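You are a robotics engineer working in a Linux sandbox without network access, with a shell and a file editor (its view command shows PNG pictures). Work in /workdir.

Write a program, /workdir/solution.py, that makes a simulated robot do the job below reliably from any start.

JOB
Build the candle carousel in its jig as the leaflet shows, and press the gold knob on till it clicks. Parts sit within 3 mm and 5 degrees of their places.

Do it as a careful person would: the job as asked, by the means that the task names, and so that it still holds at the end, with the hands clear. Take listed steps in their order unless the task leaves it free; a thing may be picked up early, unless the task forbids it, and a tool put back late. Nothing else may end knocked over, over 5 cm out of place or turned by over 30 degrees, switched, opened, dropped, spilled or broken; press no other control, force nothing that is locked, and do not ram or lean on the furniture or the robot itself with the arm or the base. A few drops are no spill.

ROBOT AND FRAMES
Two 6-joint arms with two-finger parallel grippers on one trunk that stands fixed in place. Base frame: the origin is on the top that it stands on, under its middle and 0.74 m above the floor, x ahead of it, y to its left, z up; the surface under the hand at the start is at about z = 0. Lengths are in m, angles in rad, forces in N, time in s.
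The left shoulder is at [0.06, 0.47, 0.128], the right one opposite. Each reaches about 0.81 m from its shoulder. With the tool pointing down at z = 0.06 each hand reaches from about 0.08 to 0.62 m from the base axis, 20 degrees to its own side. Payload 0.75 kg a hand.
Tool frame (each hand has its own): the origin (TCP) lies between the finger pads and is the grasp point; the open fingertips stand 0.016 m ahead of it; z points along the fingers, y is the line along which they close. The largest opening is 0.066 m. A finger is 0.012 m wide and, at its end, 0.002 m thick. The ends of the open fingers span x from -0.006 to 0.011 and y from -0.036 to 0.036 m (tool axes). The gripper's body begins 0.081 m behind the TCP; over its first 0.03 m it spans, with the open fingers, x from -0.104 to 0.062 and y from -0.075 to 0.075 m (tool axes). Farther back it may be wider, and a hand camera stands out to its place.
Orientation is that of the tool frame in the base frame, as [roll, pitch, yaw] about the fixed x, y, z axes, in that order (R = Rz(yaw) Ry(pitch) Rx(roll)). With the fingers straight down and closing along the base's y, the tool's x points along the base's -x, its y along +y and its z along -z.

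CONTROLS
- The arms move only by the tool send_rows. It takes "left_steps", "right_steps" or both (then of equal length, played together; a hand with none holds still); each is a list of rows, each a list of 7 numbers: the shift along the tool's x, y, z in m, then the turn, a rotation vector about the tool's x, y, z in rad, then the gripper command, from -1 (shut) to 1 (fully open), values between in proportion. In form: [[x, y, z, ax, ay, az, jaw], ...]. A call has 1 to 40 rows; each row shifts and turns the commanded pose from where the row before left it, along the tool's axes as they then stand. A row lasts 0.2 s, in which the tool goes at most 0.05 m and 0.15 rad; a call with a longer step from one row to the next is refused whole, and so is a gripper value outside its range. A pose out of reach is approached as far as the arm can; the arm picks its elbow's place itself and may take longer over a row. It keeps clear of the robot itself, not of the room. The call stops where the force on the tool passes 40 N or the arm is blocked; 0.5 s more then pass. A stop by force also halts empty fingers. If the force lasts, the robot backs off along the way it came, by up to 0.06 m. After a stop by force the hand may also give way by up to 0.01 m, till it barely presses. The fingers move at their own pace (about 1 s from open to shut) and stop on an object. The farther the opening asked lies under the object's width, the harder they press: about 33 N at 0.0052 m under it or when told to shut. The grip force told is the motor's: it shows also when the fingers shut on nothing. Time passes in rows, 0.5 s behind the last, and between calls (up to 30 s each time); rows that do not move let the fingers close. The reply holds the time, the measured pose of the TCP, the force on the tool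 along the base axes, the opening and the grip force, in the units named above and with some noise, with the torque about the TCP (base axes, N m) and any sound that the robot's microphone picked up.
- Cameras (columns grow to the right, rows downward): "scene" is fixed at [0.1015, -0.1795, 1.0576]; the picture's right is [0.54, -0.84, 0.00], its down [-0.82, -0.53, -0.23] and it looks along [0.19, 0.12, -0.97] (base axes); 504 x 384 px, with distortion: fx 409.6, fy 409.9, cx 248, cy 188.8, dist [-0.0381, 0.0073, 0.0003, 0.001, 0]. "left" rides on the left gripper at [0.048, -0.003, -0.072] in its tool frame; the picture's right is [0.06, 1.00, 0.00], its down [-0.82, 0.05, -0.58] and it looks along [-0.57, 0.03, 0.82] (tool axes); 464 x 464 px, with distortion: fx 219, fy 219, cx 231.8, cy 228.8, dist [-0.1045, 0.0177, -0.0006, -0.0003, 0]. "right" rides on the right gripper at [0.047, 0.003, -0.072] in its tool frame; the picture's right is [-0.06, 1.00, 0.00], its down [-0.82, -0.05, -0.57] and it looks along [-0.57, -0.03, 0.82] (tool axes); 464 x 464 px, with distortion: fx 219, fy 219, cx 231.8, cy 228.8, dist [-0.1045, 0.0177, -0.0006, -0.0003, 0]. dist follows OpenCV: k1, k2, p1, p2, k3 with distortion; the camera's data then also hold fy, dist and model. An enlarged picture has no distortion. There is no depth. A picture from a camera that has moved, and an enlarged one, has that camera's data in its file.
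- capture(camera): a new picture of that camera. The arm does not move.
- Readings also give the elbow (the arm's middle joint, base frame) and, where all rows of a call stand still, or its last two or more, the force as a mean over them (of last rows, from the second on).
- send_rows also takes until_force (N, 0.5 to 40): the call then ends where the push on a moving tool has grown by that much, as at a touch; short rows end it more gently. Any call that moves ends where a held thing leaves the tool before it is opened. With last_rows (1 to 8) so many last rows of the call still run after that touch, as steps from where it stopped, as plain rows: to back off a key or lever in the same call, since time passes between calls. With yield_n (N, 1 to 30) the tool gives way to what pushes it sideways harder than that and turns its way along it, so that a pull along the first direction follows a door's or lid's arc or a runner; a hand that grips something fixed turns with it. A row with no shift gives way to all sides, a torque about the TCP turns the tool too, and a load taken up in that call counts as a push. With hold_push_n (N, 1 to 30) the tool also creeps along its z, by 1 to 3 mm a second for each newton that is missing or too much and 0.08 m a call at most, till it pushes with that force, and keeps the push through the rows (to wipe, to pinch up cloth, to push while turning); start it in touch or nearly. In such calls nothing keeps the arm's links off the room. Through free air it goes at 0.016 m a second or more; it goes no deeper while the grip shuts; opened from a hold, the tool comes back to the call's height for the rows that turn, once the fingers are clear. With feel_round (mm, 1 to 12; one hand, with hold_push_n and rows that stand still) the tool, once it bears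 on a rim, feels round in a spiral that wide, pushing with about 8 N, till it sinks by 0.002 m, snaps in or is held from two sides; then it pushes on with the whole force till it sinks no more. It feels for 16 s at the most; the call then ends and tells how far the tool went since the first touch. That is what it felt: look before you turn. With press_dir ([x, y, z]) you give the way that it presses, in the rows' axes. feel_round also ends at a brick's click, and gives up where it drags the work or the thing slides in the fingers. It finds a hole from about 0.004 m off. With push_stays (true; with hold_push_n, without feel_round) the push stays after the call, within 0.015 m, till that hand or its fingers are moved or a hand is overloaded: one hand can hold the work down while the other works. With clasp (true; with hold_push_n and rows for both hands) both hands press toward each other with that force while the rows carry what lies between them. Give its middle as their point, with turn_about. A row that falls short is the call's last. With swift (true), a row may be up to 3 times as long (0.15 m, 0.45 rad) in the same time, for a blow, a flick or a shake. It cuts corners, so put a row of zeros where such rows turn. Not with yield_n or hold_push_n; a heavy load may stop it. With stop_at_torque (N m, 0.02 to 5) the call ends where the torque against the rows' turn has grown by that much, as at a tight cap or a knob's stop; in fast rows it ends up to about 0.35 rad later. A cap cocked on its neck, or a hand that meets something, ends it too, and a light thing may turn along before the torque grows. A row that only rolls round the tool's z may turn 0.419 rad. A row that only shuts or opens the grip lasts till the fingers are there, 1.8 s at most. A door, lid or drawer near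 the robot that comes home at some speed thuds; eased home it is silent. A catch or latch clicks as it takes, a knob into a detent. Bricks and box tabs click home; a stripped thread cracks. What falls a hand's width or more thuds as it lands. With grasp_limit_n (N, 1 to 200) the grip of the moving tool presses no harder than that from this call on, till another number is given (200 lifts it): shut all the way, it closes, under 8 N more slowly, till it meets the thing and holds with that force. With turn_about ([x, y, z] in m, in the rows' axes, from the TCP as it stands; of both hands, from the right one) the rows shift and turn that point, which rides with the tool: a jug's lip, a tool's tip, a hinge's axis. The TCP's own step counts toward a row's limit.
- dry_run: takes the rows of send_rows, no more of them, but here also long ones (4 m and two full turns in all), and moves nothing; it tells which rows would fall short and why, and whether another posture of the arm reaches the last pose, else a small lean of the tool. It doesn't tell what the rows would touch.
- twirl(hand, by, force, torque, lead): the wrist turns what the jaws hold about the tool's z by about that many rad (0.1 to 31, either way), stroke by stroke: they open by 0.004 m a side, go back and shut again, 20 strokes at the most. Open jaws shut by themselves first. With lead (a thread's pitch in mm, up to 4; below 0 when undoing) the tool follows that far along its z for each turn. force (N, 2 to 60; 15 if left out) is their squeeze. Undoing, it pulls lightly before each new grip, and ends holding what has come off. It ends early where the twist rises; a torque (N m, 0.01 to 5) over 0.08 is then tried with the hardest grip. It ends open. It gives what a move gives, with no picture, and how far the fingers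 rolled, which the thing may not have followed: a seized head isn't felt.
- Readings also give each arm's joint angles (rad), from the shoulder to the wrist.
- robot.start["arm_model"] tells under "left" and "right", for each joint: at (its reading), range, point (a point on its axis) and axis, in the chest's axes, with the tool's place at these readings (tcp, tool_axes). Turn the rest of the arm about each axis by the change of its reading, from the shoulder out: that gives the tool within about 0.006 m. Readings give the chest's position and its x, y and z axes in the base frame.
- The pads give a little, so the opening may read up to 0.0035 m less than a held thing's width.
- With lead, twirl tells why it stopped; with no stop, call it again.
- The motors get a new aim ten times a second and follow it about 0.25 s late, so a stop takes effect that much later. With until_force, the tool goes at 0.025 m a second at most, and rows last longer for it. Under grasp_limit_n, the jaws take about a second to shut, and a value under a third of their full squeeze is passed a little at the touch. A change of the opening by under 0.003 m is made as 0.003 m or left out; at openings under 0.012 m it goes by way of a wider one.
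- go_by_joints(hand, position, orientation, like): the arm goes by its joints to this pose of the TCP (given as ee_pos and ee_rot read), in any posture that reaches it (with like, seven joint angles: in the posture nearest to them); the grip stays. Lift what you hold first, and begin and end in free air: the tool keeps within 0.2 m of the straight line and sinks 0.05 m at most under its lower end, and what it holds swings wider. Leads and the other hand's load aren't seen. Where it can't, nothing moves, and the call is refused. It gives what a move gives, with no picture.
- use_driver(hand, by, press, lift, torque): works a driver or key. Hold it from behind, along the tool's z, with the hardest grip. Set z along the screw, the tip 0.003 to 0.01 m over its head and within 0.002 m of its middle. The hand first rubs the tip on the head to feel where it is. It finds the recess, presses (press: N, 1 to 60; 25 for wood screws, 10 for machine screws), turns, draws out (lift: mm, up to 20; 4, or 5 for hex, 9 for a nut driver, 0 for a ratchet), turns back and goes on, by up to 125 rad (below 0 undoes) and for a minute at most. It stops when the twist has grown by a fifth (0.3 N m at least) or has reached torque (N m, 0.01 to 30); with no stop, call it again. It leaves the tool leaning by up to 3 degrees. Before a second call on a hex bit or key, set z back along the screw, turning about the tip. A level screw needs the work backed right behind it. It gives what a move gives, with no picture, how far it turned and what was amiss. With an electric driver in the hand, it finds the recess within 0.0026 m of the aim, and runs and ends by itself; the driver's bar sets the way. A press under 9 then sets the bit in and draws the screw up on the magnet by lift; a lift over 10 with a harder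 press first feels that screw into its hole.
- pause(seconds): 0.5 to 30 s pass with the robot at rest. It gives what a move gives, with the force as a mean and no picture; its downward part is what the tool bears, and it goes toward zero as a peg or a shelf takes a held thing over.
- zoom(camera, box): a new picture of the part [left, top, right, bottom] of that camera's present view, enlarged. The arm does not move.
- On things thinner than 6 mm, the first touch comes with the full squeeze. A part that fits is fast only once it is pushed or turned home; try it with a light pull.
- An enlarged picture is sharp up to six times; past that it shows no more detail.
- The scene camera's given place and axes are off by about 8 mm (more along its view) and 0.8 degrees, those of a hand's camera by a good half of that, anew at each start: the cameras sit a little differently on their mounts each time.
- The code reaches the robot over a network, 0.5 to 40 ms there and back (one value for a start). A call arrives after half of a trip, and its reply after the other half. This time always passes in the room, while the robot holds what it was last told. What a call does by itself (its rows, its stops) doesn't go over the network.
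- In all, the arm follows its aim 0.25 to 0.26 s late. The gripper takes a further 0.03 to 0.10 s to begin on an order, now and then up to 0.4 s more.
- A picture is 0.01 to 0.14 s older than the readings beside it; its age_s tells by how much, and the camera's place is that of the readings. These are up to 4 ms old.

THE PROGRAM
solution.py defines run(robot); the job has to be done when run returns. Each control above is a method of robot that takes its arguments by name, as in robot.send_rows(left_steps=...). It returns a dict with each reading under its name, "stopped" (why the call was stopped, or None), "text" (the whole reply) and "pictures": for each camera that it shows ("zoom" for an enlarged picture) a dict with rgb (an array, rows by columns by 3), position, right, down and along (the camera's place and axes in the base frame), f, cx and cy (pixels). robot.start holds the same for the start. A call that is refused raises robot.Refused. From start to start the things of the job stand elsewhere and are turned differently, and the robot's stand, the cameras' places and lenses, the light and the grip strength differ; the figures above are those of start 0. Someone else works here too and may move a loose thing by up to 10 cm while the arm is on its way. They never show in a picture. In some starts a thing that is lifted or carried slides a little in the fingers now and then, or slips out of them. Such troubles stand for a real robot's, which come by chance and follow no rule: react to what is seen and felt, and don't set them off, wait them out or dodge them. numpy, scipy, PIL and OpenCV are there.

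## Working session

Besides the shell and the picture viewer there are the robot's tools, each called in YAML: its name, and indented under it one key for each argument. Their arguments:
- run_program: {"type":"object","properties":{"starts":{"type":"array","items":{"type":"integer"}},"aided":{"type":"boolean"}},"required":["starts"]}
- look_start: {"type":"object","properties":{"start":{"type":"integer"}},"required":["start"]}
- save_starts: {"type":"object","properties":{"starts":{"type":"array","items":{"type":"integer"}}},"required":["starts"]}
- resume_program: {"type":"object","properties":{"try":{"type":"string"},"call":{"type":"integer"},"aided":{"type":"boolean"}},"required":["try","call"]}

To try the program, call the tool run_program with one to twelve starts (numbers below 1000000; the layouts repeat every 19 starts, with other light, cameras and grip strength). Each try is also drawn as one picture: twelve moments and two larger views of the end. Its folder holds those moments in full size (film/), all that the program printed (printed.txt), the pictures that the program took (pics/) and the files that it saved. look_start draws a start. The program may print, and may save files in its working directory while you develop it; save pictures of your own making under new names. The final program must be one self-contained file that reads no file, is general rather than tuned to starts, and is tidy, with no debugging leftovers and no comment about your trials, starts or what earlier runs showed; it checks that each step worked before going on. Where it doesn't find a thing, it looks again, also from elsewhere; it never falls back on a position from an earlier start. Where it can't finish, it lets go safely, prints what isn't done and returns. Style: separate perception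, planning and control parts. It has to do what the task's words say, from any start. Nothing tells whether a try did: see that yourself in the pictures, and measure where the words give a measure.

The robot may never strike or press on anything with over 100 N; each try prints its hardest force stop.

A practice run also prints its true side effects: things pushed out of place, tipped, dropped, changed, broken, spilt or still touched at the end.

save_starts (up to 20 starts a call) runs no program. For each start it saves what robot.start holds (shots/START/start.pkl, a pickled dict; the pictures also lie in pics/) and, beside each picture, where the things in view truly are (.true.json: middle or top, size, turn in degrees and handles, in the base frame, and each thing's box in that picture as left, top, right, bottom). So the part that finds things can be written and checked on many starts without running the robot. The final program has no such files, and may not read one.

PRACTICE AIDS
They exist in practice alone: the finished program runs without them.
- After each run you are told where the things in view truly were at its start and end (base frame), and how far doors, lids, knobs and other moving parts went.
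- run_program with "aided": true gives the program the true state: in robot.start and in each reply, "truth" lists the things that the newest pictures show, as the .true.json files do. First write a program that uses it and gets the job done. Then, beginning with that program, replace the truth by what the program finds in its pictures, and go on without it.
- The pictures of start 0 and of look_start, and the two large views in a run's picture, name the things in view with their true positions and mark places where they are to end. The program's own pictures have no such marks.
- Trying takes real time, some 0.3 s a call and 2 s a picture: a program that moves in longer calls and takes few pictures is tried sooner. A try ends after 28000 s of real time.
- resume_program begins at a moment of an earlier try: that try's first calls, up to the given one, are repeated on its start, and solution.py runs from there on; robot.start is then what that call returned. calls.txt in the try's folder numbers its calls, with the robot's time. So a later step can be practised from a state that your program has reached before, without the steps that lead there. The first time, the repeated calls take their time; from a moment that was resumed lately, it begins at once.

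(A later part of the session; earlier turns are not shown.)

```bash
cd /workdir; cat src/d_wsearch.py src/e_arm.py src/f_plan.py
```

```text
# ======================================================================================
# Perception: searching the whole table
# ======================================================================================

SIGHT = 0.65    # how far a hand's camera is trusted to see
PITCH = 4 * MM
TOLD_APART = [PAINT[name] for name in ("wood", "green", "gold", "red", "white", "black")]


def grown(mask, reach):
    return cv2.dilate(mask.astype(np.uint8), np.ones((2 * reach + 1,) * 2, np.uint8)) > 0


def painted(view, bodies):
    """For each pixel, the paint of the bodies there; -1 where there is none of them."""
    pixels = np.stack(np.meshgrid(*(np.arange(0.5, side, 2) for side in view.size)), -1)
    paint, _, owner = cast(bodies, view.eye, view.rays(pixels.reshape(-1, 2)))[1:]
    return np.where(owner < 0, -1, paint).reshape(pixels.shape[:2]).repeat(2, 0).repeat(2, 1)


class Colours:
    """Sorts the pixels of a view into bare table and the paints of the kit."""

    def __init__(self, view):
        looks, seen = on_table(view, 0.0, 2 * PITCH)[1:]
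        looks = looks[seen & (looks[..., 0] > SHADE * 3.8) & (looks[..., 2] > 0.15)]
        looks = view.looks(0.8) + (LOOKS[0] - np.median(looks, 0) if len(looks) else 0)
        off = looks[..., None, :] - LOOKS[TOLD_APART]
        off[..., 0] -= np.clip(off[..., 0], -0.8 * SHADE, 0.2 * SHADE)
        self.view, self.free = view, ~grown(painted(view, view.riders) >= 0, 5)
        self.bare = ((norm((looks - LOOKS[0])[..., 1:]) < 0.13) & (looks[..., 0] > -0.5 * SHADE)
                     & ~grown(norm(view.slopes(1.5)[1:-1, 1:-1]) > 0.012, 2))
        self.paint = np.array(TOLD_APART)[norm(off).argmin(-1)]
        self.paint[self.bare | (self.paint == PAINT["wood"]) & (looks[..., 0] > -0.15 * SHADE)] = PAINT["table"]

    def explain(self, bodies):
        """Strikes out the pixels that known bodies account for."""
        expected = painted(self.view, bodies)
        expected[expected == PAINT["walnut"]] = PAINT["wood"]
        for paint in TOLD_APART:
            self.paint[grown(expected == paint, 2) & (self.paint == paint)] = -1

    def vote(self, paint):
        """For each pixel, whether it speaks for or against a thing of that paint."""
        return 1.0 * (self.paint == paint) - (self.paint != paint if paint == PAINT["table"] else self.bare)

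    def through(self, image, places):
        """What an image of this view holds where the places are seen, and whether they are."""
        pixels, depth = self.view.project(places)
        seen = self.view.inside(pixels) & (depth > 0.05) & (norm(places - self.view.eye) < SIGHT)
        seen &= sample(self.free, pixels) > 0.5
        return sample(image, pixels) * seen, seen


def attitudes_of(kind, leans, levels):
    """A kind's poses at the origin with the given leans and lowest points, turned in steps that move its marks little."""
    for lean in leans:
        period = 2 * np.pi if lean else kind.period
        spread = np.ptp(apply(kind.tipped(lean), kind.marks)[:, :2], axis=0).max() / 2
        for yaw in np.linspace(-period / 2, period / 2, int(period * spread / (1.5 * PITCH)) + 1, endpoint=False):
            yield from (standing(0, 0, level, yaw) @ kind.tipped(lean) for level in levels)


def sightings(colours, kind, attitudes, fixed):
    """Poses over the table, with their scores, in which the views show the kind's marks in their
    paints. A view that shows bare table through a mark speaks against the pose."""
    @functools.cache
    def votes(paint, level):
        places = table_grid(PITCH, level * PITCH)
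        tally, seen = np.sum([each.through(each.vote(paint), places) for each in colours], 0)
        return tally / (seen + 1.5) - (depth_outside(fixed.planes, places) < 2 * PITCH)

    found, grid = [], table_grid(PITCH)
    for attitude in attitudes:
        look = kind.fallen if lean_of(attitude) > FALLEN else kind
        points = np.rint(apply(attitude, look.marks) / PITCH).astype(int)
        score = np.mean([cv2.warpAffine(votes(paint, z), np.float32([[1, 0, -x], [0, 1, -y]]), grid.shape[1::-1])
                         for paint, (x, y, z) in zip(look.paints, points)], 0)
        peak = (score > 0.15) & (score >= cv2.dilate(score, np.ones((5, 5))))
        found.append((frames(attitude[:3, :3], attitude[:3, 3] + grid[peak]), score[peak]))
    return [np.concatenate(column) for column in zip(*found)]


def nearest(views, part):
    """The views that have a part in them, the nearest first."""
    sights = {view: view.project(part.middle) for view in views}
    return [view for view, (pixel, depth) in sorted(sights.items(), key=lambda item: item[1][1])
            if 0.05 < depth < SIGHT and view.inside(pixel, -0.5 * part.kind.size / depth * view.focal[0])]


def setting(part, things):
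    """What hides a part or lies behind it: the other things, a fan's blades, and the rack that it may stand in."""
    others = [thing for thing in things if thing is not part]
    others += [Body(BLADES, thing.pose) for thing in [*others, part] if thing.kind is FAN]
    return others + [Body(COLLAR, standing(*part.pose[:2, 3]))] * bool(part.kind in (CANDLE, PILLAR) and part.upright)


def examine(views, kind, pose, things, reach):
    """A part of that kind, fitted to the nearest views from a pose that may be off by the reach."""
    part = Part(kind, pose)
    views = nearest(views, part)[:14]
    for yaws in ([0], np.arange(-60, 60, 10) * DEG) if kind is TURNTABLE else ([0],):
        span = np.arange(-(reach // (2 * MM)), reach // (2 * MM) + 1) * 2 * MM
        poses = np.array([[standing(x, y) @ part.pose @ standing(0, 0, 0, yaw) for x in span for y in span] for yaw in yaws])
        scores = [likelihoods(views[:8], Part(kind, each[len(each) // 2]), each, setting(part, things), 1.5, most=100)
                  for each in poses]
        part.pose, reach = poses.reshape(-1, 4, 4)[np.argmax(scores)], 3 * MM
    lenses = {view.lens: view.lens.pose for view in views}
    doubts = {part: resting_doubt(part), **dict.fromkeys(lenses, doubt(0.8, 0.12))}
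    traces = fit(views, setting(part, things), doubts, (8, 6, 4, 3))
    if kind in KIT:
        part.support -= (0.3 if part.fallen else 0.7) * sum(trace.lopsidedness() for trace in traces) / (part.showing + 3)
    for lens, given in lenses.items():
        lens.pose = given
    return part
# ======================================================================================
# Planning: the arms
# ======================================================================================

SHOULDERS = {"left": np.array([0.06, 0.47, 0.128]), "right": np.array([0.06, -0.47, 0.128])}
UPPER_ARM, ELBOW_KINK = np.hypot(0.3, 0.05955), np.arctan2(0.3, 0.05955)
FOREARM, WRIST_TO_TCP = 0.3, 0.1997
TOOL_AXES = np.array([[0.0, 0, 1], [0, 1, 0], [-1, 0, 0]])
# Well inside the joints' ranges, and away from the stretched elbow and the straight wrist.
LOWEST = np.array([-2.0, -1.45, 0.38, -2.4, 0.3, -2.75])
HIGHEST = np.array([2.0, 1.1, 2.75, 2.4, 2.02, 2.75])


def slack(joints):
    """How far the nearest joint is from the end of its working range; negative beyond it."""
    return np.minimum(joints - LOWEST, HIGHEST - joints).min(-1)


def tool_at(place, heading, tilt):
    """Tool poses whose fingers lean from straight down by the tilt, toward the heading."""
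    return frames(about(2, heading) @ about(1, np.pi / 2 - np.asarray(tilt)) @ TOOL_AXES, place)


def weight_torques(joints):
    """Roughly what the arm's own weight asks of each joint, in N m."""
    _, shoulder, elbow, roll, pitch, _ = np.moveaxis(np.asarray(joints), -1, 0)
    slope = np.pi / 2 - shoulder - elbow
    level, steep = np.cos(slope), np.sin(slope)
    at_elbow = 2.9 * level + 0.53 * (level * np.cos(pitch) + steep * np.cos(roll) * np.sin(pitch))
    return np.stack([0 * slope, at_elbow + 5.5 * np.cos(ELBOW_KINK - shoulder), at_elbow,
                     -0.53 * level * np.sin(roll) * np.sin(pitch),
                     0.53 * (level * np.cos(roll) * np.cos(pitch) + steep * np.sin(pitch)), 0 * slope], -1)


class Arm:
    """How one arm stands, given the readings of its joints. The errors are the joints' offsets
    and the shift and turn of the arm on its stand and of the camera on its mount."""

    DOUBT = np.r_[np.array([1.5, 1, 1, 3, 2.5, 3]) * DEG, doubt((4, 4, 1.5), (0.5, 0.5, 0.1)), doubt((4, 4, 8), 0.5)]

    def __init__(self, side, given_mount=None):
        self.side, self.given_mount = side, frame() if given_mount is None else given_mount
        self.assume(np.zeros(18))

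    def assume(self, errors):
        self.errors, self.offsets = errors, errors[:6]
        self.root = nudged(frame(pos=SHOULDERS[self.side]), errors[6:12])
        self.mount = self.given_mount @ nudged(frame(), errors[12:])

    def links(self, joints):
        """The frames of forearm and tool, for one set of joint angles or many."""
        q = np.moveaxis(joints + self.offsets, -1, 0)
        waist = about(2, q[0])
        elbow = UPPER_ARM * (waist @ about(1, q[1] - ELBOW_KINK))[..., 0]
        fore = waist @ about(1, q[1] + q[2] - np.pi / 2)
        tool = fore @ about(0, q[3]) @ about(1, q[4]) @ about(0, q[5]) @ TOOL_AXES
        tcp = elbow + FOREARM * fore[..., 0] + WRIST_TO_TCP * tool[..., 2]
        return self.root @ frames(fore, elbow), self.root @ frames(tool, tcp)

    def kink(self, joints):
        """The corner of the upper arm, which sticks out behind the elbow."""
        q = np.moveaxis(joints + self.offsets, -1, 0)
        return apply(self.root, UPPER_ARM * np.sin(ELBOW_KINK) * (about(2, q[0]) @ about(1, q[1]))[..., 2])

    def tool(self, joints):
        return self.links(joints)[1]

    def lens(self, joints):
        return self.tool(joints) @ self.mount

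    def joints(self, tool):
        """Joint angles for tool poses; the elbow is left stretched where one is out of reach."""
        tool = inverse(self.root) @ tool
        wrist = tool[..., :3, 3] - WRIST_TO_TCP * tool[..., :3, 2]
        out, up, span = norm(wrist[..., :2]), wrist[..., 2], norm(wrist)
        waist = np.arctan2(wrist[..., 1], wrist[..., 0])
        rise = np.arctan2(up, out) + np.arccos(np.clip((UPPER_ARM ** 2 + span ** 2 - FOREARM ** 2)
                                                       / (2 * UPPER_ARM * span), -1, 1))
        slope = np.arctan2(up - UPPER_ARM * np.sin(rise), out - UPPER_ARM * np.cos(rise))
        rest = about(1, slope) @ about(2, -waist) @ tool[..., :3, :3] @ TOOL_AXES.T
        return np.stack([waist, ELBOW_KINK - rise, np.pi / 2 - slope - ELBOW_KINK + rise,
                         np.arctan2(rest[..., 1, 0], -rest[..., 2, 0]), np.arccos(np.clip(rest[..., 0, 0], -1, 1)),
                         np.arctan2(rest[..., 0, 1], rest[..., 0, 2])], -1) - self.offsets

    def slopes(self, joints, point):
        """How a point that rides with the tool moves for a radian of each joint (3 by 6)."""
        local = np.r_[apply(inverse(self.tool(joints)), point), 1]
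        return ((self.tool(joints + 1e-5 * np.eye(6)) @ local)[:, :3] - point).T / 1e-5

    def straight(self, start, goal, step):
        """Joint angles along the straight line between two tool poses."""
        twist = twist_between(start, goal)
        count = int(max(norm(twist[:3]), 0.2 * norm(twist[3:])) / step) + 1
        return self.joints(np.array([nudged(start, twist * k / count) for k in range(1, count + 1)]))

    def parked(self):
        outward = -np.sign(SHOULDERS[self.side][1]) * 8 * DEG
        return self.joints(tool_at(SHOULDERS[self.side] + about(2, outward) @ (0.27, 0, 0.17), outward, 15 * DEG))


class Calibration:
    """Finds the arms' errors and the place of the base from what the hand cameras saw."""

    def __init__(self, arms):
        self.arms = arms
        self.place = np.zeros(3)
        self.base_sights = {side: [] for side in arms}
        self.finger_sights = {side: [] for side in arms}

    @property
    def base(self):
        return standing(self.place[0], self.place[1], 0.0, self.place[2])

    @staticmethod
    def sight(lens, other, least):
        """A fitted lens as seen from another frame, with a matrix that weighs departures from it."""
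        axes = np.kron(np.eye(2), other[:3, :3])
        spread = axes.T @ lens.spread @ axes + np.diag(least ** 2)
        return inverse(other) @ lens.pose, np.linalg.inv(np.linalg.cholesky(spread))

    def saw_base(self, side, read, lens, base):
        self.base_sights[side].append((read, *self.sight(lens, base, doubt(0.3, 0.07))))

    def saw_fingers(self, side, lens, tool):
        self.finger_sights[side].append(self.sight(lens, tool, doubt(0.2, 0.08)))

    def misfit(self, values):
        self.place = values[:3]
        rows = []
        for (side, arm), errors in zip(self.arms.items(), values[3:].reshape(len(self.arms), -1)):
            arm.assume(errors)
            rows.append(errors / arm.DOUBT)
            if self.base_sights[side]:
                read, seen, weights = map(np.array, zip(*self.base_sights[side]))
                twists = twist_between(seen, inverse(self.base) @ arm.lens(read))
                rows.append(np.einsum("nij,nj->ni", weights, twists).ravel())
            rows += [weights @ twist_between(seen, arm.mount) for seen, weights in self.finger_sights[side]]
        return np.concatenate(rows)

    def solve(self):
        values = np.concatenate([self.place] + [arm.errors for arm in self.arms.values()])
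        for _ in range(4):
            misfit = self.misfit(values)
            slopes = np.array([self.misfit(values + step) - misfit for step in 1e-6 * np.eye(len(values))]).T / 1e-6
            trust = 1 / np.sqrt(1 + np.abs(misfit) / 3)
            step = np.linalg.lstsq(slopes * trust[:, None], -misfit * trust, rcond=None)[0]
            values = values + step
            if np.abs(step).max() < 5e-4:
                break
        return self.misfit(values)
# ======================================================================================
# Planning: clearances, paths and viewpoints
# ======================================================================================

LEVERS = np.array([0.55, 0.55, 0.45, 0.2, 0.25, 0.12])    # metres that the hand goes for a radian
TRAVEL_GAP = 0.02                                         # kept from known things on the way
FAR = 0.06                                                # larger gaps aren't told apart
DICE = np.random.default_rng(0)


def depth_outside(planes, points):
    """For points (..., 3), about how far they are from the nearest of the blocks."""
    flat = np.pad(points.reshape(-1, 3), ((0, 0), (0, 1)), constant_values=1).astype(np.float32)
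    heights = planes.transpose(1, 0, 2).reshape(-1, 4).astype(np.float32) @ flat.T
    return heights.reshape(6, len(planes), -1).max(0).min(0).reshape(points.shape[:-1])


def gaps(bulk, poses, fixed):
    """For each pose of a bulk made of blocks: its gap to the fixed bulk, and to the table."""
    points = bulk.balls[:, :3] @ np.swapaxes(poses[:, :3, :3], 1, 2) + poses[:, None, :3, 3]
    low, high = points.min((0, 1)) - FAR, points.max((0, 1)) + FAR
    gap = np.full(len(poses), FAR)
    balls = fixed.balls[((fixed.balls[:, :3] > low) & (fixed.balls[:, :3] < high)).all(1)]
    if len(balls):
        local = (balls[:, :3] - poses[:, None, :3, 3]) @ poses[:, :3, :3]
        gap = np.minimum(gap, (depth_outside(bulk.planes, local) - balls[:, 3]).min(1))
    nearest = np.where(fixed.planes[..., :3] > 0, low, high)
    planes = fixed.planes[((fixed.planes[..., :3] * nearest).sum(-1) + fixed.planes[..., 3] < 0).all(1)]
    if len(planes):
        gap = np.minimum(gap, depth_outside(planes, points).min(1))
    return np.c_[gap, points[..., 2].min(1)]


def clear_stretch(start, end, clear):
    """Postures in small steps from the start toward the end, as far as they are clear; and
    whether that is all the way."""
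    steps = np.linspace(start, end, int(norm((end - start) * LEVERS) / 0.007) + 2)[1:]
    for first in range(0, len(steps), 16):
        good = clear(steps[first:first + 16])
        if not good.all():
            return steps[:first + good.argmin()], False
    return steps, True


def join(ends, targets, clear):
    """Grows a tree from each end, in turn toward a target and toward the other tree, till they
    meet. Gives the postures from the first end to the second, or None."""
    ways = [[[end]] for end in ends]

    def grow(tree, target):
        way = tree[norm((np.array([way[-1] for way in tree]) - target) * LEVERS).argmin()]
        steps, whole = clear_stretch(way[-1], target, clear)
        for step in [*steps[1:-1:3], *steps[-1:]] if whole else steps[1:-1:3]:
            way = way + [step]
            tree.append(way)
        return way, whole

    for count, target in enumerate(targets):
        own = grow(ways[count % 2], target)[0]
        other, met = grow(ways[1 - count % 2], own[-1])
        if met:
            return (own + other[-2::-1])[::-1 if count % 2 else 1]
    return None


def corners_of(way, clear):
    """Cuts a way short wherever that is clear."""
    corners, here = [way[0]], 0
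    while here < len(way) - 1:
        ahead = np.unique(np.linspace(here + 1, len(way) - 1, 14).astype(int))[::-1]
        here = next((k for k in ahead[:-1] if clear_stretch(way[here], way[k], clear)[1]), here + 1)
        corners.append(way[here])
    return corners


class Room:
    """Tells how clear one arm, with its hand and what that holds, is of everything else. Paths
    keep above the floor, a height that no loose thing reaches."""

    def __init__(self, arm, hand, things, floor):
        self.arm, self.hand, self.things, self.floor = arm, hand, things, floor
        self.with_turret = Bulk.of([(things, frame()), (TURRET, arm.root)])

    def gaps(self, joints):
        out = []
        for start in range(0, len(joints), 24):
            fore, tool = self.arm.links(joints[start:start + 24])
            out.append(np.minimum(gaps(self.hand, tool, self.with_turret), gaps(FOREARM_BULK, fore, self.things)))
        out = np.vstack(out + [np.zeros((0, 2))])
        out[:, 0] = np.minimum(out[:, 0], (SIDE_BOUND - 42) * MM - np.abs(self.arm.kink(joints)[:, 1]))
        return out

    def route(self, start, goal):
        """Corners of a clear path in joint space, or None. The margins grow from what the two
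        ends have to the full travelling margins; more slowly, if there is no other way."""
        ends = np.array([start, goal])
        end_gaps = self.gaps(ends) - 2 * MM
        for share, count in ((1, 150), (0.6, 250), (0.3, 500)):
            least = np.minimum(end_gaps, np.maximum(share * end_gaps, 3 * MM))

            def clear(joints):
                away = norm((joints[:, None] - ends) * LEVERS)[..., None]
                needed = np.minimum((least + away * share * (0.1, 0.35)).min(1), (TRAVEL_GAP, self.floor))
                return (self.gaps(joints) >= needed).all(1)

            way = join(ends, [goal, *self.detours(start, goal, count)], clear)
            if way is not None:
                return np.array(corners_of(way, clear))
        return None

    def detours(self, start, goal, count):
        """Random postures above, behind and beside the direct way and its two ends."""
        share = np.clip(DICE.uniform(-0.5, 1.5, (count, 1)), 0, 1)
        tools = self.arm.tool(start + share * (goal - start))
        inward = unit((self.arm.root[:3, 3] - tools[:, :3, 3]) * (1, 1, 0))
        shift = DICE.uniform(0, 0.25, share.shape) * UP + DICE.uniform(-0.03, 0.2, share.shape) * inward
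        size = DICE.uniform(0.2, 1, share.shape)
        tools[:, :3, 3] += shift * size
        joints = self.arm.joints(tools) + DICE.normal(0, 1, (count, 6)) * size * (0.2, 0.05, 0.05, 0.1, 0.15, 0.2)
        return np.clip(joints, LOWEST, HIGHEST)


def viewpoints(arm, target, distances, slopes, count=1500):
    """Random reachable postures whose camera sees the target, or one of many, clear of the fingers,
    from within the given ranges of distance and of the angle at which it looks down."""
    bearing, slope = DICE.uniform(-np.pi, np.pi, count), DICE.uniform(*slopes, count) * DEG
    sight = np.c_[np.cos(slope) * np.cos(bearing), np.cos(slope) * np.sin(bearing), -np.sin(slope)]
    eyes = DICE.choice(np.atleast_2d(target), count) - sight * DICE.uniform(*distances, (count, 1))
    tools = tool_at(eyes, bearing + DICE.uniform(-20, 20, count) * DEG, DICE.uniform(62, 85, count) * DEG - slope)
    tools[:, :3, 3] -= tools[:, :3, :3] @ arm.mount[:3, 3]
    joints = arm.joints(tools)
    return joints[(slack(joints) > 0.05) & (np.maximum(tools[:, 0, 3], eyes[:, 0]) < 0.58)]
```

```bash
cd /workdir; cat src/f_seats.py
```

```text
# ======================================================================================
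# Planning: grips and seats
# ======================================================================================

HEADINGS = np.arange(0, 360, 7.5) * DEG
APPROACH = 45 * MM       # the hand comes and goes by this much along its fingers
ENTRY_SLACK = 9 * MM     # room beside each finger on the way in
EXIT_SLACK = 4 * MM      # and on the way out
LEAST_GAP = 4 * MM

Move = collections.namedtuple("Move", "hand part tool opening merit seat")


class Seat:
    """Where a part belongs: on its carrier, or midway between two. On its way down it passes
    gates, each given as its height over the seat and the play there (mm); the first is the mouth."""

    def __init__(self, carriers, place, gates):
        self.carriers, self.place, self.gates = carriers, np.array(place) * MM, np.array(gates) * MM
        self.mouth = self.gates[0, 0]

    @property
    def pose(self):
        points = [apply(carrier.pose, self.place) for carrier in self.carriers]
        if len(points) == 1:
            return frame(self.carriers[0].pose[:3, :3], points[0])
        span = points[1] - points[0]
        return standing(*np.mean(points, 0), np.arctan2(span[1], span[0]))

    @property
    def up(self):
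        return self.pose[:3, 2]

    def pose_for(self, kind, pose, height=0.0):
        """The nearest to a part's pose that is in line with the seat at this height over it."""
        seat = self.pose
        if kind is BAR:
            rot = seat[:3, :3] @ about(2, np.pi * (seat[:3, 0] @ pose[:3, 0] < 0))
        else:
            rot = swing(pose[:3, 2], seat[:3, 2]) @ pose[:3, :3]
        return frame(rot, seat[:3, 3] + height * self.up)

    def offset(self, part):
        """How far the part's foot is beside where it belongs, and how high above it."""
        wanted = self.pose_for(part.kind, part.pose)
        local = apply(inverse(wanted) @ part.pose, part.kind.feet) - part.kind.feet
        return norm(local[:, :2]).max(), local[:, 2].max()

    def holds(self, part, lax=1):
        beside, above = self.offset(part)
        lean = lean_of(inverse(self.pose) @ part.pose)
        return beside < 2.5 * MM * lax and abs(above) < 2 * MM * lax and lean < 3.5 * DEG * lax

    def engages(self, part):
        """Whether the part is in or on the seat, if not yet home."""
        beside, above = self.offset(part)
        return beside < 4 * MM and -6 * MM < above < self.mouth and lean_of(part.pose) < 20 * DEG


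class Spot(Seat):
    """A free place on the table, where a part can be set down for a new grip."""

    up = UP

    def __init__(self, pose):
        super().__init__([Body([], pose)], (0, 0, 0), [(6, 4)])


def leaflet_steps(bench):
    """Each step as a kind of part and its seats, made once the steps before it are done."""
    base = bench.base
    yield TURNTABLE, [Seat([base], (0, 0, WASHER_TOP), [(PIN_TOP - WASHER_TOP, 1.0)])]
    turntable, = bench.seated(TURNTABLE)
    yield SNOWMAN, [Seat([turntable], (*at, DISC_TOP), [(RING_RIM - DISC_TOP, 0.5)]) for at in RING_PLACES]
    yield CANDLE, [Seat([base], (*at, CUP_FLOOR), [(CUP_RIM - CUP_FLOOR, 0.4)]) for at in CUP_PLACES]
    yield PILLAR, [Seat([base], (*at, BASE_TOP - PILLAR_FOOT), [(PILLAR_FOOT, 0.5)]) for at in PILLAR_PLACES]
    above_pillars = WASHER_TOP - (BASE_TOP - PILLAR_FOOT + PILLAR_HEAD)
    yield BAR, [Seat(bench.seated(PILLAR), (0, 0, PILLAR_HEAD),
                     [(above_pillars + SPINDLE_TOP, 1.5), (above_pillars + SHAFT_TOP, 0.7), (PILLAR_TOP - PILLAR_HEAD, 0.8)])]
    yield FAN, [Seat([turntable], (0, 0, SHAFT_TOP), [(SPINDLE_TOP - SHAFT_TOP, 0.8)])]
    yield KNOB, [Seat([turntable], (0, 0, SHAFT_TOP + HUB_TOP), [(SPINDLE_TOP - SHAFT_TOP - HUB_TOP, 0.8)])]


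def next_step(bench):
    """The first kind of part that has empty seats, and those seats; or None."""
    for kind, seats in leaflet_steps(bench):
        taken = [part.seat.pose[:3, 3] for part in bench.seated(kind)]
        empty = [seat for seat in seats if all(norm(seat.pose[:3, 3] - place) > 0.01 for place in taken)]
        if empty:
            return kind, empty
    return None


def backed(tools, distance):
    return tools @ frames(np.eye(3), -np.multiply.outer(distance, UP))


def raised(tools, height):
    return frames(np.eye(3), np.multiply.outer(height, UP)) @ tools


class Grip:
    """A tool pose in the frame of a part that it grips, and how much it is liked. A skew grip
    turns the part as the fingers shut, and needs more room beside them."""

    def __init__(self, at, tilt, liking, skew=0.0, short=0.0):
        tool = frame(about(0, skew) @ tool_at(at, 0.0, tilt)[:3, :3], at)
        self.tool, self.liking, self.beside = backed(tool, short) @ frame(pos=-PAD), liking, 9 * MM * abs(skew)


def low_grip(kind, height, tilt, liking, skew=0.0):
    """A grip in which the fingertips clear the table that the part lies on."""
    axis = apply(kind.tipped(kind.lying), height * UP)[2]
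    return Grip(height * UP, tilt, liking, skew, max(11.5 * MM - axis, 0))


@functools.cache
def grips_on(kind):
    """The usual grips on a part. One that has fallen over is gripped more squarely."""
    shifts = np.array([0, -25, 25, -50, 50, -75, 75]) * MM if kind is BAR else (0,)
    return ([Grip((shift, 0, height), tilt, -0.3 * rank - 0.6 * level - 800 * shift ** 2)
             for rank, tilt in enumerate(kind.tilts) for level, height in enumerate(kind.heights) for shift in shifts]
            + [low_grip(kind, kind.heights[0], tilt, -1 - tilt) for tilt in np.radians([55, 62, 70, 80, 95, 110]) if kind.lying])


@functools.cache
def rescue_grips(kind):
    """More grips for a fallen part that is hard to get at."""
    skews = min(35 * DEG, 25 * MM / kind.height) * np.array([0, -0.5, 0.5, -1, 1])
    return [low_grip(kind, height, tilt, -3 * abs(skew), skew) for height in (*kind.heights, *kind.spare) if kind.lying
            for tilt in np.radians(range(45, 140, 15)) for skew in skews]


def turns_of(kind):
    """The turns about its axis under which a part is gripped and seated alike."""
    return frames(about(2, np.array([0, np.pi]) if kind is BAR else HEADINGS), 0)


def lift_of(kind):
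    """How high a part is lifted straight up: clear of a rack, a seat or low neighbours."""
    return 30 * MM if kind in (PILLAR, TURNTABLE) else 45 * MM


def ease(joints):
    """How well an arm makes fine moves in these postures: best with the elbow bent, the
    forearm sloping down and the wrist not rolled."""
    droop = joints[:, 1] + joints[:, 2] - np.pi / 2
    return (np.minimum(joints[:, 2] - 1, 0) / 0.3 + np.clip(droop - 0.25, -0.3, 0) / 0.25
            - np.abs(joints[:, 3:]) @ (0.4, 0, 0.1))


def hover_of(kind):
    """How high over its seat's mouth a part waits; a long one may hang lower than it was gripped."""
    return np.clip(kind.height - min(kind.heights) + 3 * MM, 22 * MM, 45 * MM)


class Planner:
    """Chooses which hand takes which part to which seat, and with what grip."""

    def __init__(self, bench, least_gap=LEAST_GAP, entry_slack=ENTRY_SLACK, least_slack=0.03, whim=0.0):
        """The whim is how much chance has a say, so that a plan that failed isn't made again."""
        self.bench, self.least_gap, self.entry_slack = bench, least_gap, entry_slack
        self.least_slack, self.whim = least_slack, whim

    def room(self, hand, kind, beside, without=()):
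        bulk = hand_bulk(round(min(kind.width + 2 * beside, FULL_OPENING) / MM))
        return self.bench.room(hand, bulk, without, other_arm=False)

    def easiest(self, room, stages):
        """The merit and the first stage of the alternative that does best at its worst stage
        (tool poses by stage and alternative). Room to spare and an easy posture count."""
        joints = room.arm.joints(np.array(stages))
        spare = slack(joints).min(0)
        gap = np.where(spare > self.least_slack, FAR, -1.0)
        for stage in joints:
            able = gap > self.least_gap
            beside, below = room.gaps(stage[able]).T
            gap[able] = np.minimum(gap[able], np.where(below > MM, beside, -1))
        merit = (np.minimum(gap, 0.016) / 0.008 + np.minimum(spare, 0.25) / 0.2 + ease(joints[0])
                 + DICE.normal(0, self.whim, len(gap)))
        merit[gap <= self.least_gap] = -np.inf
        return merit.max(), stages[0][merit.argmax()]

    def picking(self, room, part, grip):
        tools = part.pose @ turns_of(part.kind) @ grip
        return self.easiest(room, [tools, backed(tools, APPROACH), raised(tools, 70 * MM), raised(tools, 35 * MM),
                                   backed(tools, APPROACH / 2), raised(backed(tools, APPROACH), 25 * MM)])

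    def placing(self, room, kind, seat, grip):
        tools = seat.pose @ turns_of(kind) @ grip
        return self.easiest(room, [tools, raised(tools, seat.mouth / 2), raised(tools, seat.mouth + hover_of(kind)),
                                   backed(tools, APPROACH / 2), backed(tools, APPROACH)])

    def ways_to_pick(self, parts, keys):
        """For each key (hand, grip) that works: its merit, part and tool pose."""
        ways, room = {}, functools.cache(self.room)
        for part, (hand, grip) in itertools.product(parts, keys):
            merit, tool = self.picking(room(hand, part.kind, self.entry_slack + grip.beside, (part,)), part, grip.tool)
            if merit + grip.liking > ways.get((hand, grip), [-np.inf])[0]:
                ways[hand, grip] = merit + grip.liking, part, tool
        return ways

    def ways_to_place(self, kind, seats, keys, without=()):
        """For each key that works: its merit and seat."""
        ways, rooms = {}, {hand: self.room(hand, kind, EXIT_SLACK, without) for hand in self.bench.hands}
        for seat, (hand, grip) in itertools.product(seats, keys):
            merit = self.placing(rooms[hand], kind, seat, grip.tool)[0]
            if merit > ways.get((hand, grip), [-np.inf])[0]:
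                ways[hand, grip] = merit, seat
        return ways

    def keys(self, kind, grips=grips_on):
        return list(itertools.product(self.bench.hands, grips(kind)))

    def move(self, kind, seats):
        """The next move: straight to the hardest of the seats, while there is most room; or
        else to a spot from where a seat can be reached; or None. A stray goes first."""
        parts, strays = self.bench.loose(kind), [part for part in self.bench.strays() if part.kind is kind][:1]
        if not parts:
            raise Trouble(f"a {kind.name} is nowhere to be seen")
        seats = [seat for seat in seats if strays and seat.engages(strays[0])] or seats
        picks = self.ways_to_pick(strays or parts, self.keys(kind))
        moves = [self.best(picks, self.ways_to_place(kind, [seat], picks, strays)) for seat in seats]
        if any(moves):
            return min(filter(None, moves), key=lambda move: move.merit)
        placings = self.ways_to_place(kind, seats, self.keys(kind), strays)
        return (self.relay(kind, picks, placings, Planner(self.bench))
                or self.relay(kind, self.ways_to_rescue(strays or parts), placings, Planner(self.bench)))

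    def ways_to_rescue(self, parts):
        """The best few of the further ways to pick up one of the parts that have fallen over."""
        ways = self.ways_to_pick([part for part in parts if part.fallen], self.keys(parts[0].kind, rescue_grips))
        return dict(sorted(ways.items(), key=lambda way: -way[1][0])[:8])

    def ways_to_take(self, part):
        return self.ways_to_pick([part], self.keys(part.kind)) or self.ways_to_rescue([part])

    def set_aside(self, part):
        return self.relay(part.kind, self.ways_to_take(part), self.keys(part.kind), Planner(self.bench))

    def make_room(self, part):
        """A move that sets aside one of the neighbours, seated or not, that hem a part in; or None."""
        bench = self.bench
        near = sorted((other for other in bench.parts() if other is not part and not bench.bears(other)),
                      key=lambda other: norm((other.middle - part.middle)[:2]))[:6]
        for others in itertools.chain(itertools.combinations(near, 1), itertools.combinations(near, 2)):
            if Planner(bench.without(others), self.least_gap, self.entry_slack).ways_to_take(part):
                if move := next(filter(None, map(self.set_aside, others)), None):
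                    part.hemmed_in = True
                    return move
        return None

    def best(self, picks, placings):
        both = [key for key in picks if key in placings]
        if not both:
            return None
        hand, grip = key = max(both, key=lambda key: picks[key][0] + placings[key][0])
        _, part, tool = picks[key]
        return Move(hand, part, tool, part.kind.width + 2 * (self.entry_slack + grip.beside), *placings[key])

    def relay(self, kind, picks, placings, later):
        """A move to the spot that best suits both the first grip and the second, which the
        later planner judges; or None. The part is stood up if that can be done."""
        for lean in kind.rests if picks and placings else ():
            found = []
            for spot in later.bench.free_spots(kind, lean)[:100]:
                down = self.ways_to_place(kind, [spot], picks)
                onward = down and later.ways_to_pick([Part(kind, spot.pose)], placings)
                if onward:
                    found.append((min(max(way[0] for way in ways.values()) for ways in (onward, down)), down))
                if len(found) >= 6:
                    break
            if found:
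                return self.best(picks, max(found, key=lambda pair: pair[0])[1])
        return None

    def move_aside(self, kind):
        """If the carousel, as it grows, would hem this kind's part in: a move to a better spot."""
        future, parts, keys = self.bench.without([]), self.bench.loose(kind), self.keys(kind)
        if not parts or next_step(future)[0] is kind:
            return None
        while (step := next_step(future))[0] is not kind:
            future.things = ([thing for thing in future.things if thing.seat or thing.kind is not step[0]]
                             + [Part(step[0], seat.pose, seat) for seat in step[1]])
        later = Planner(future, 15 * MM)
        if later.ways_to_pick(parts, keys):
            return None
        return self.relay(kind, self.ways_to_pick(parts, keys), Planner(future).ways_to_place(kind, step[1], keys), later)
```

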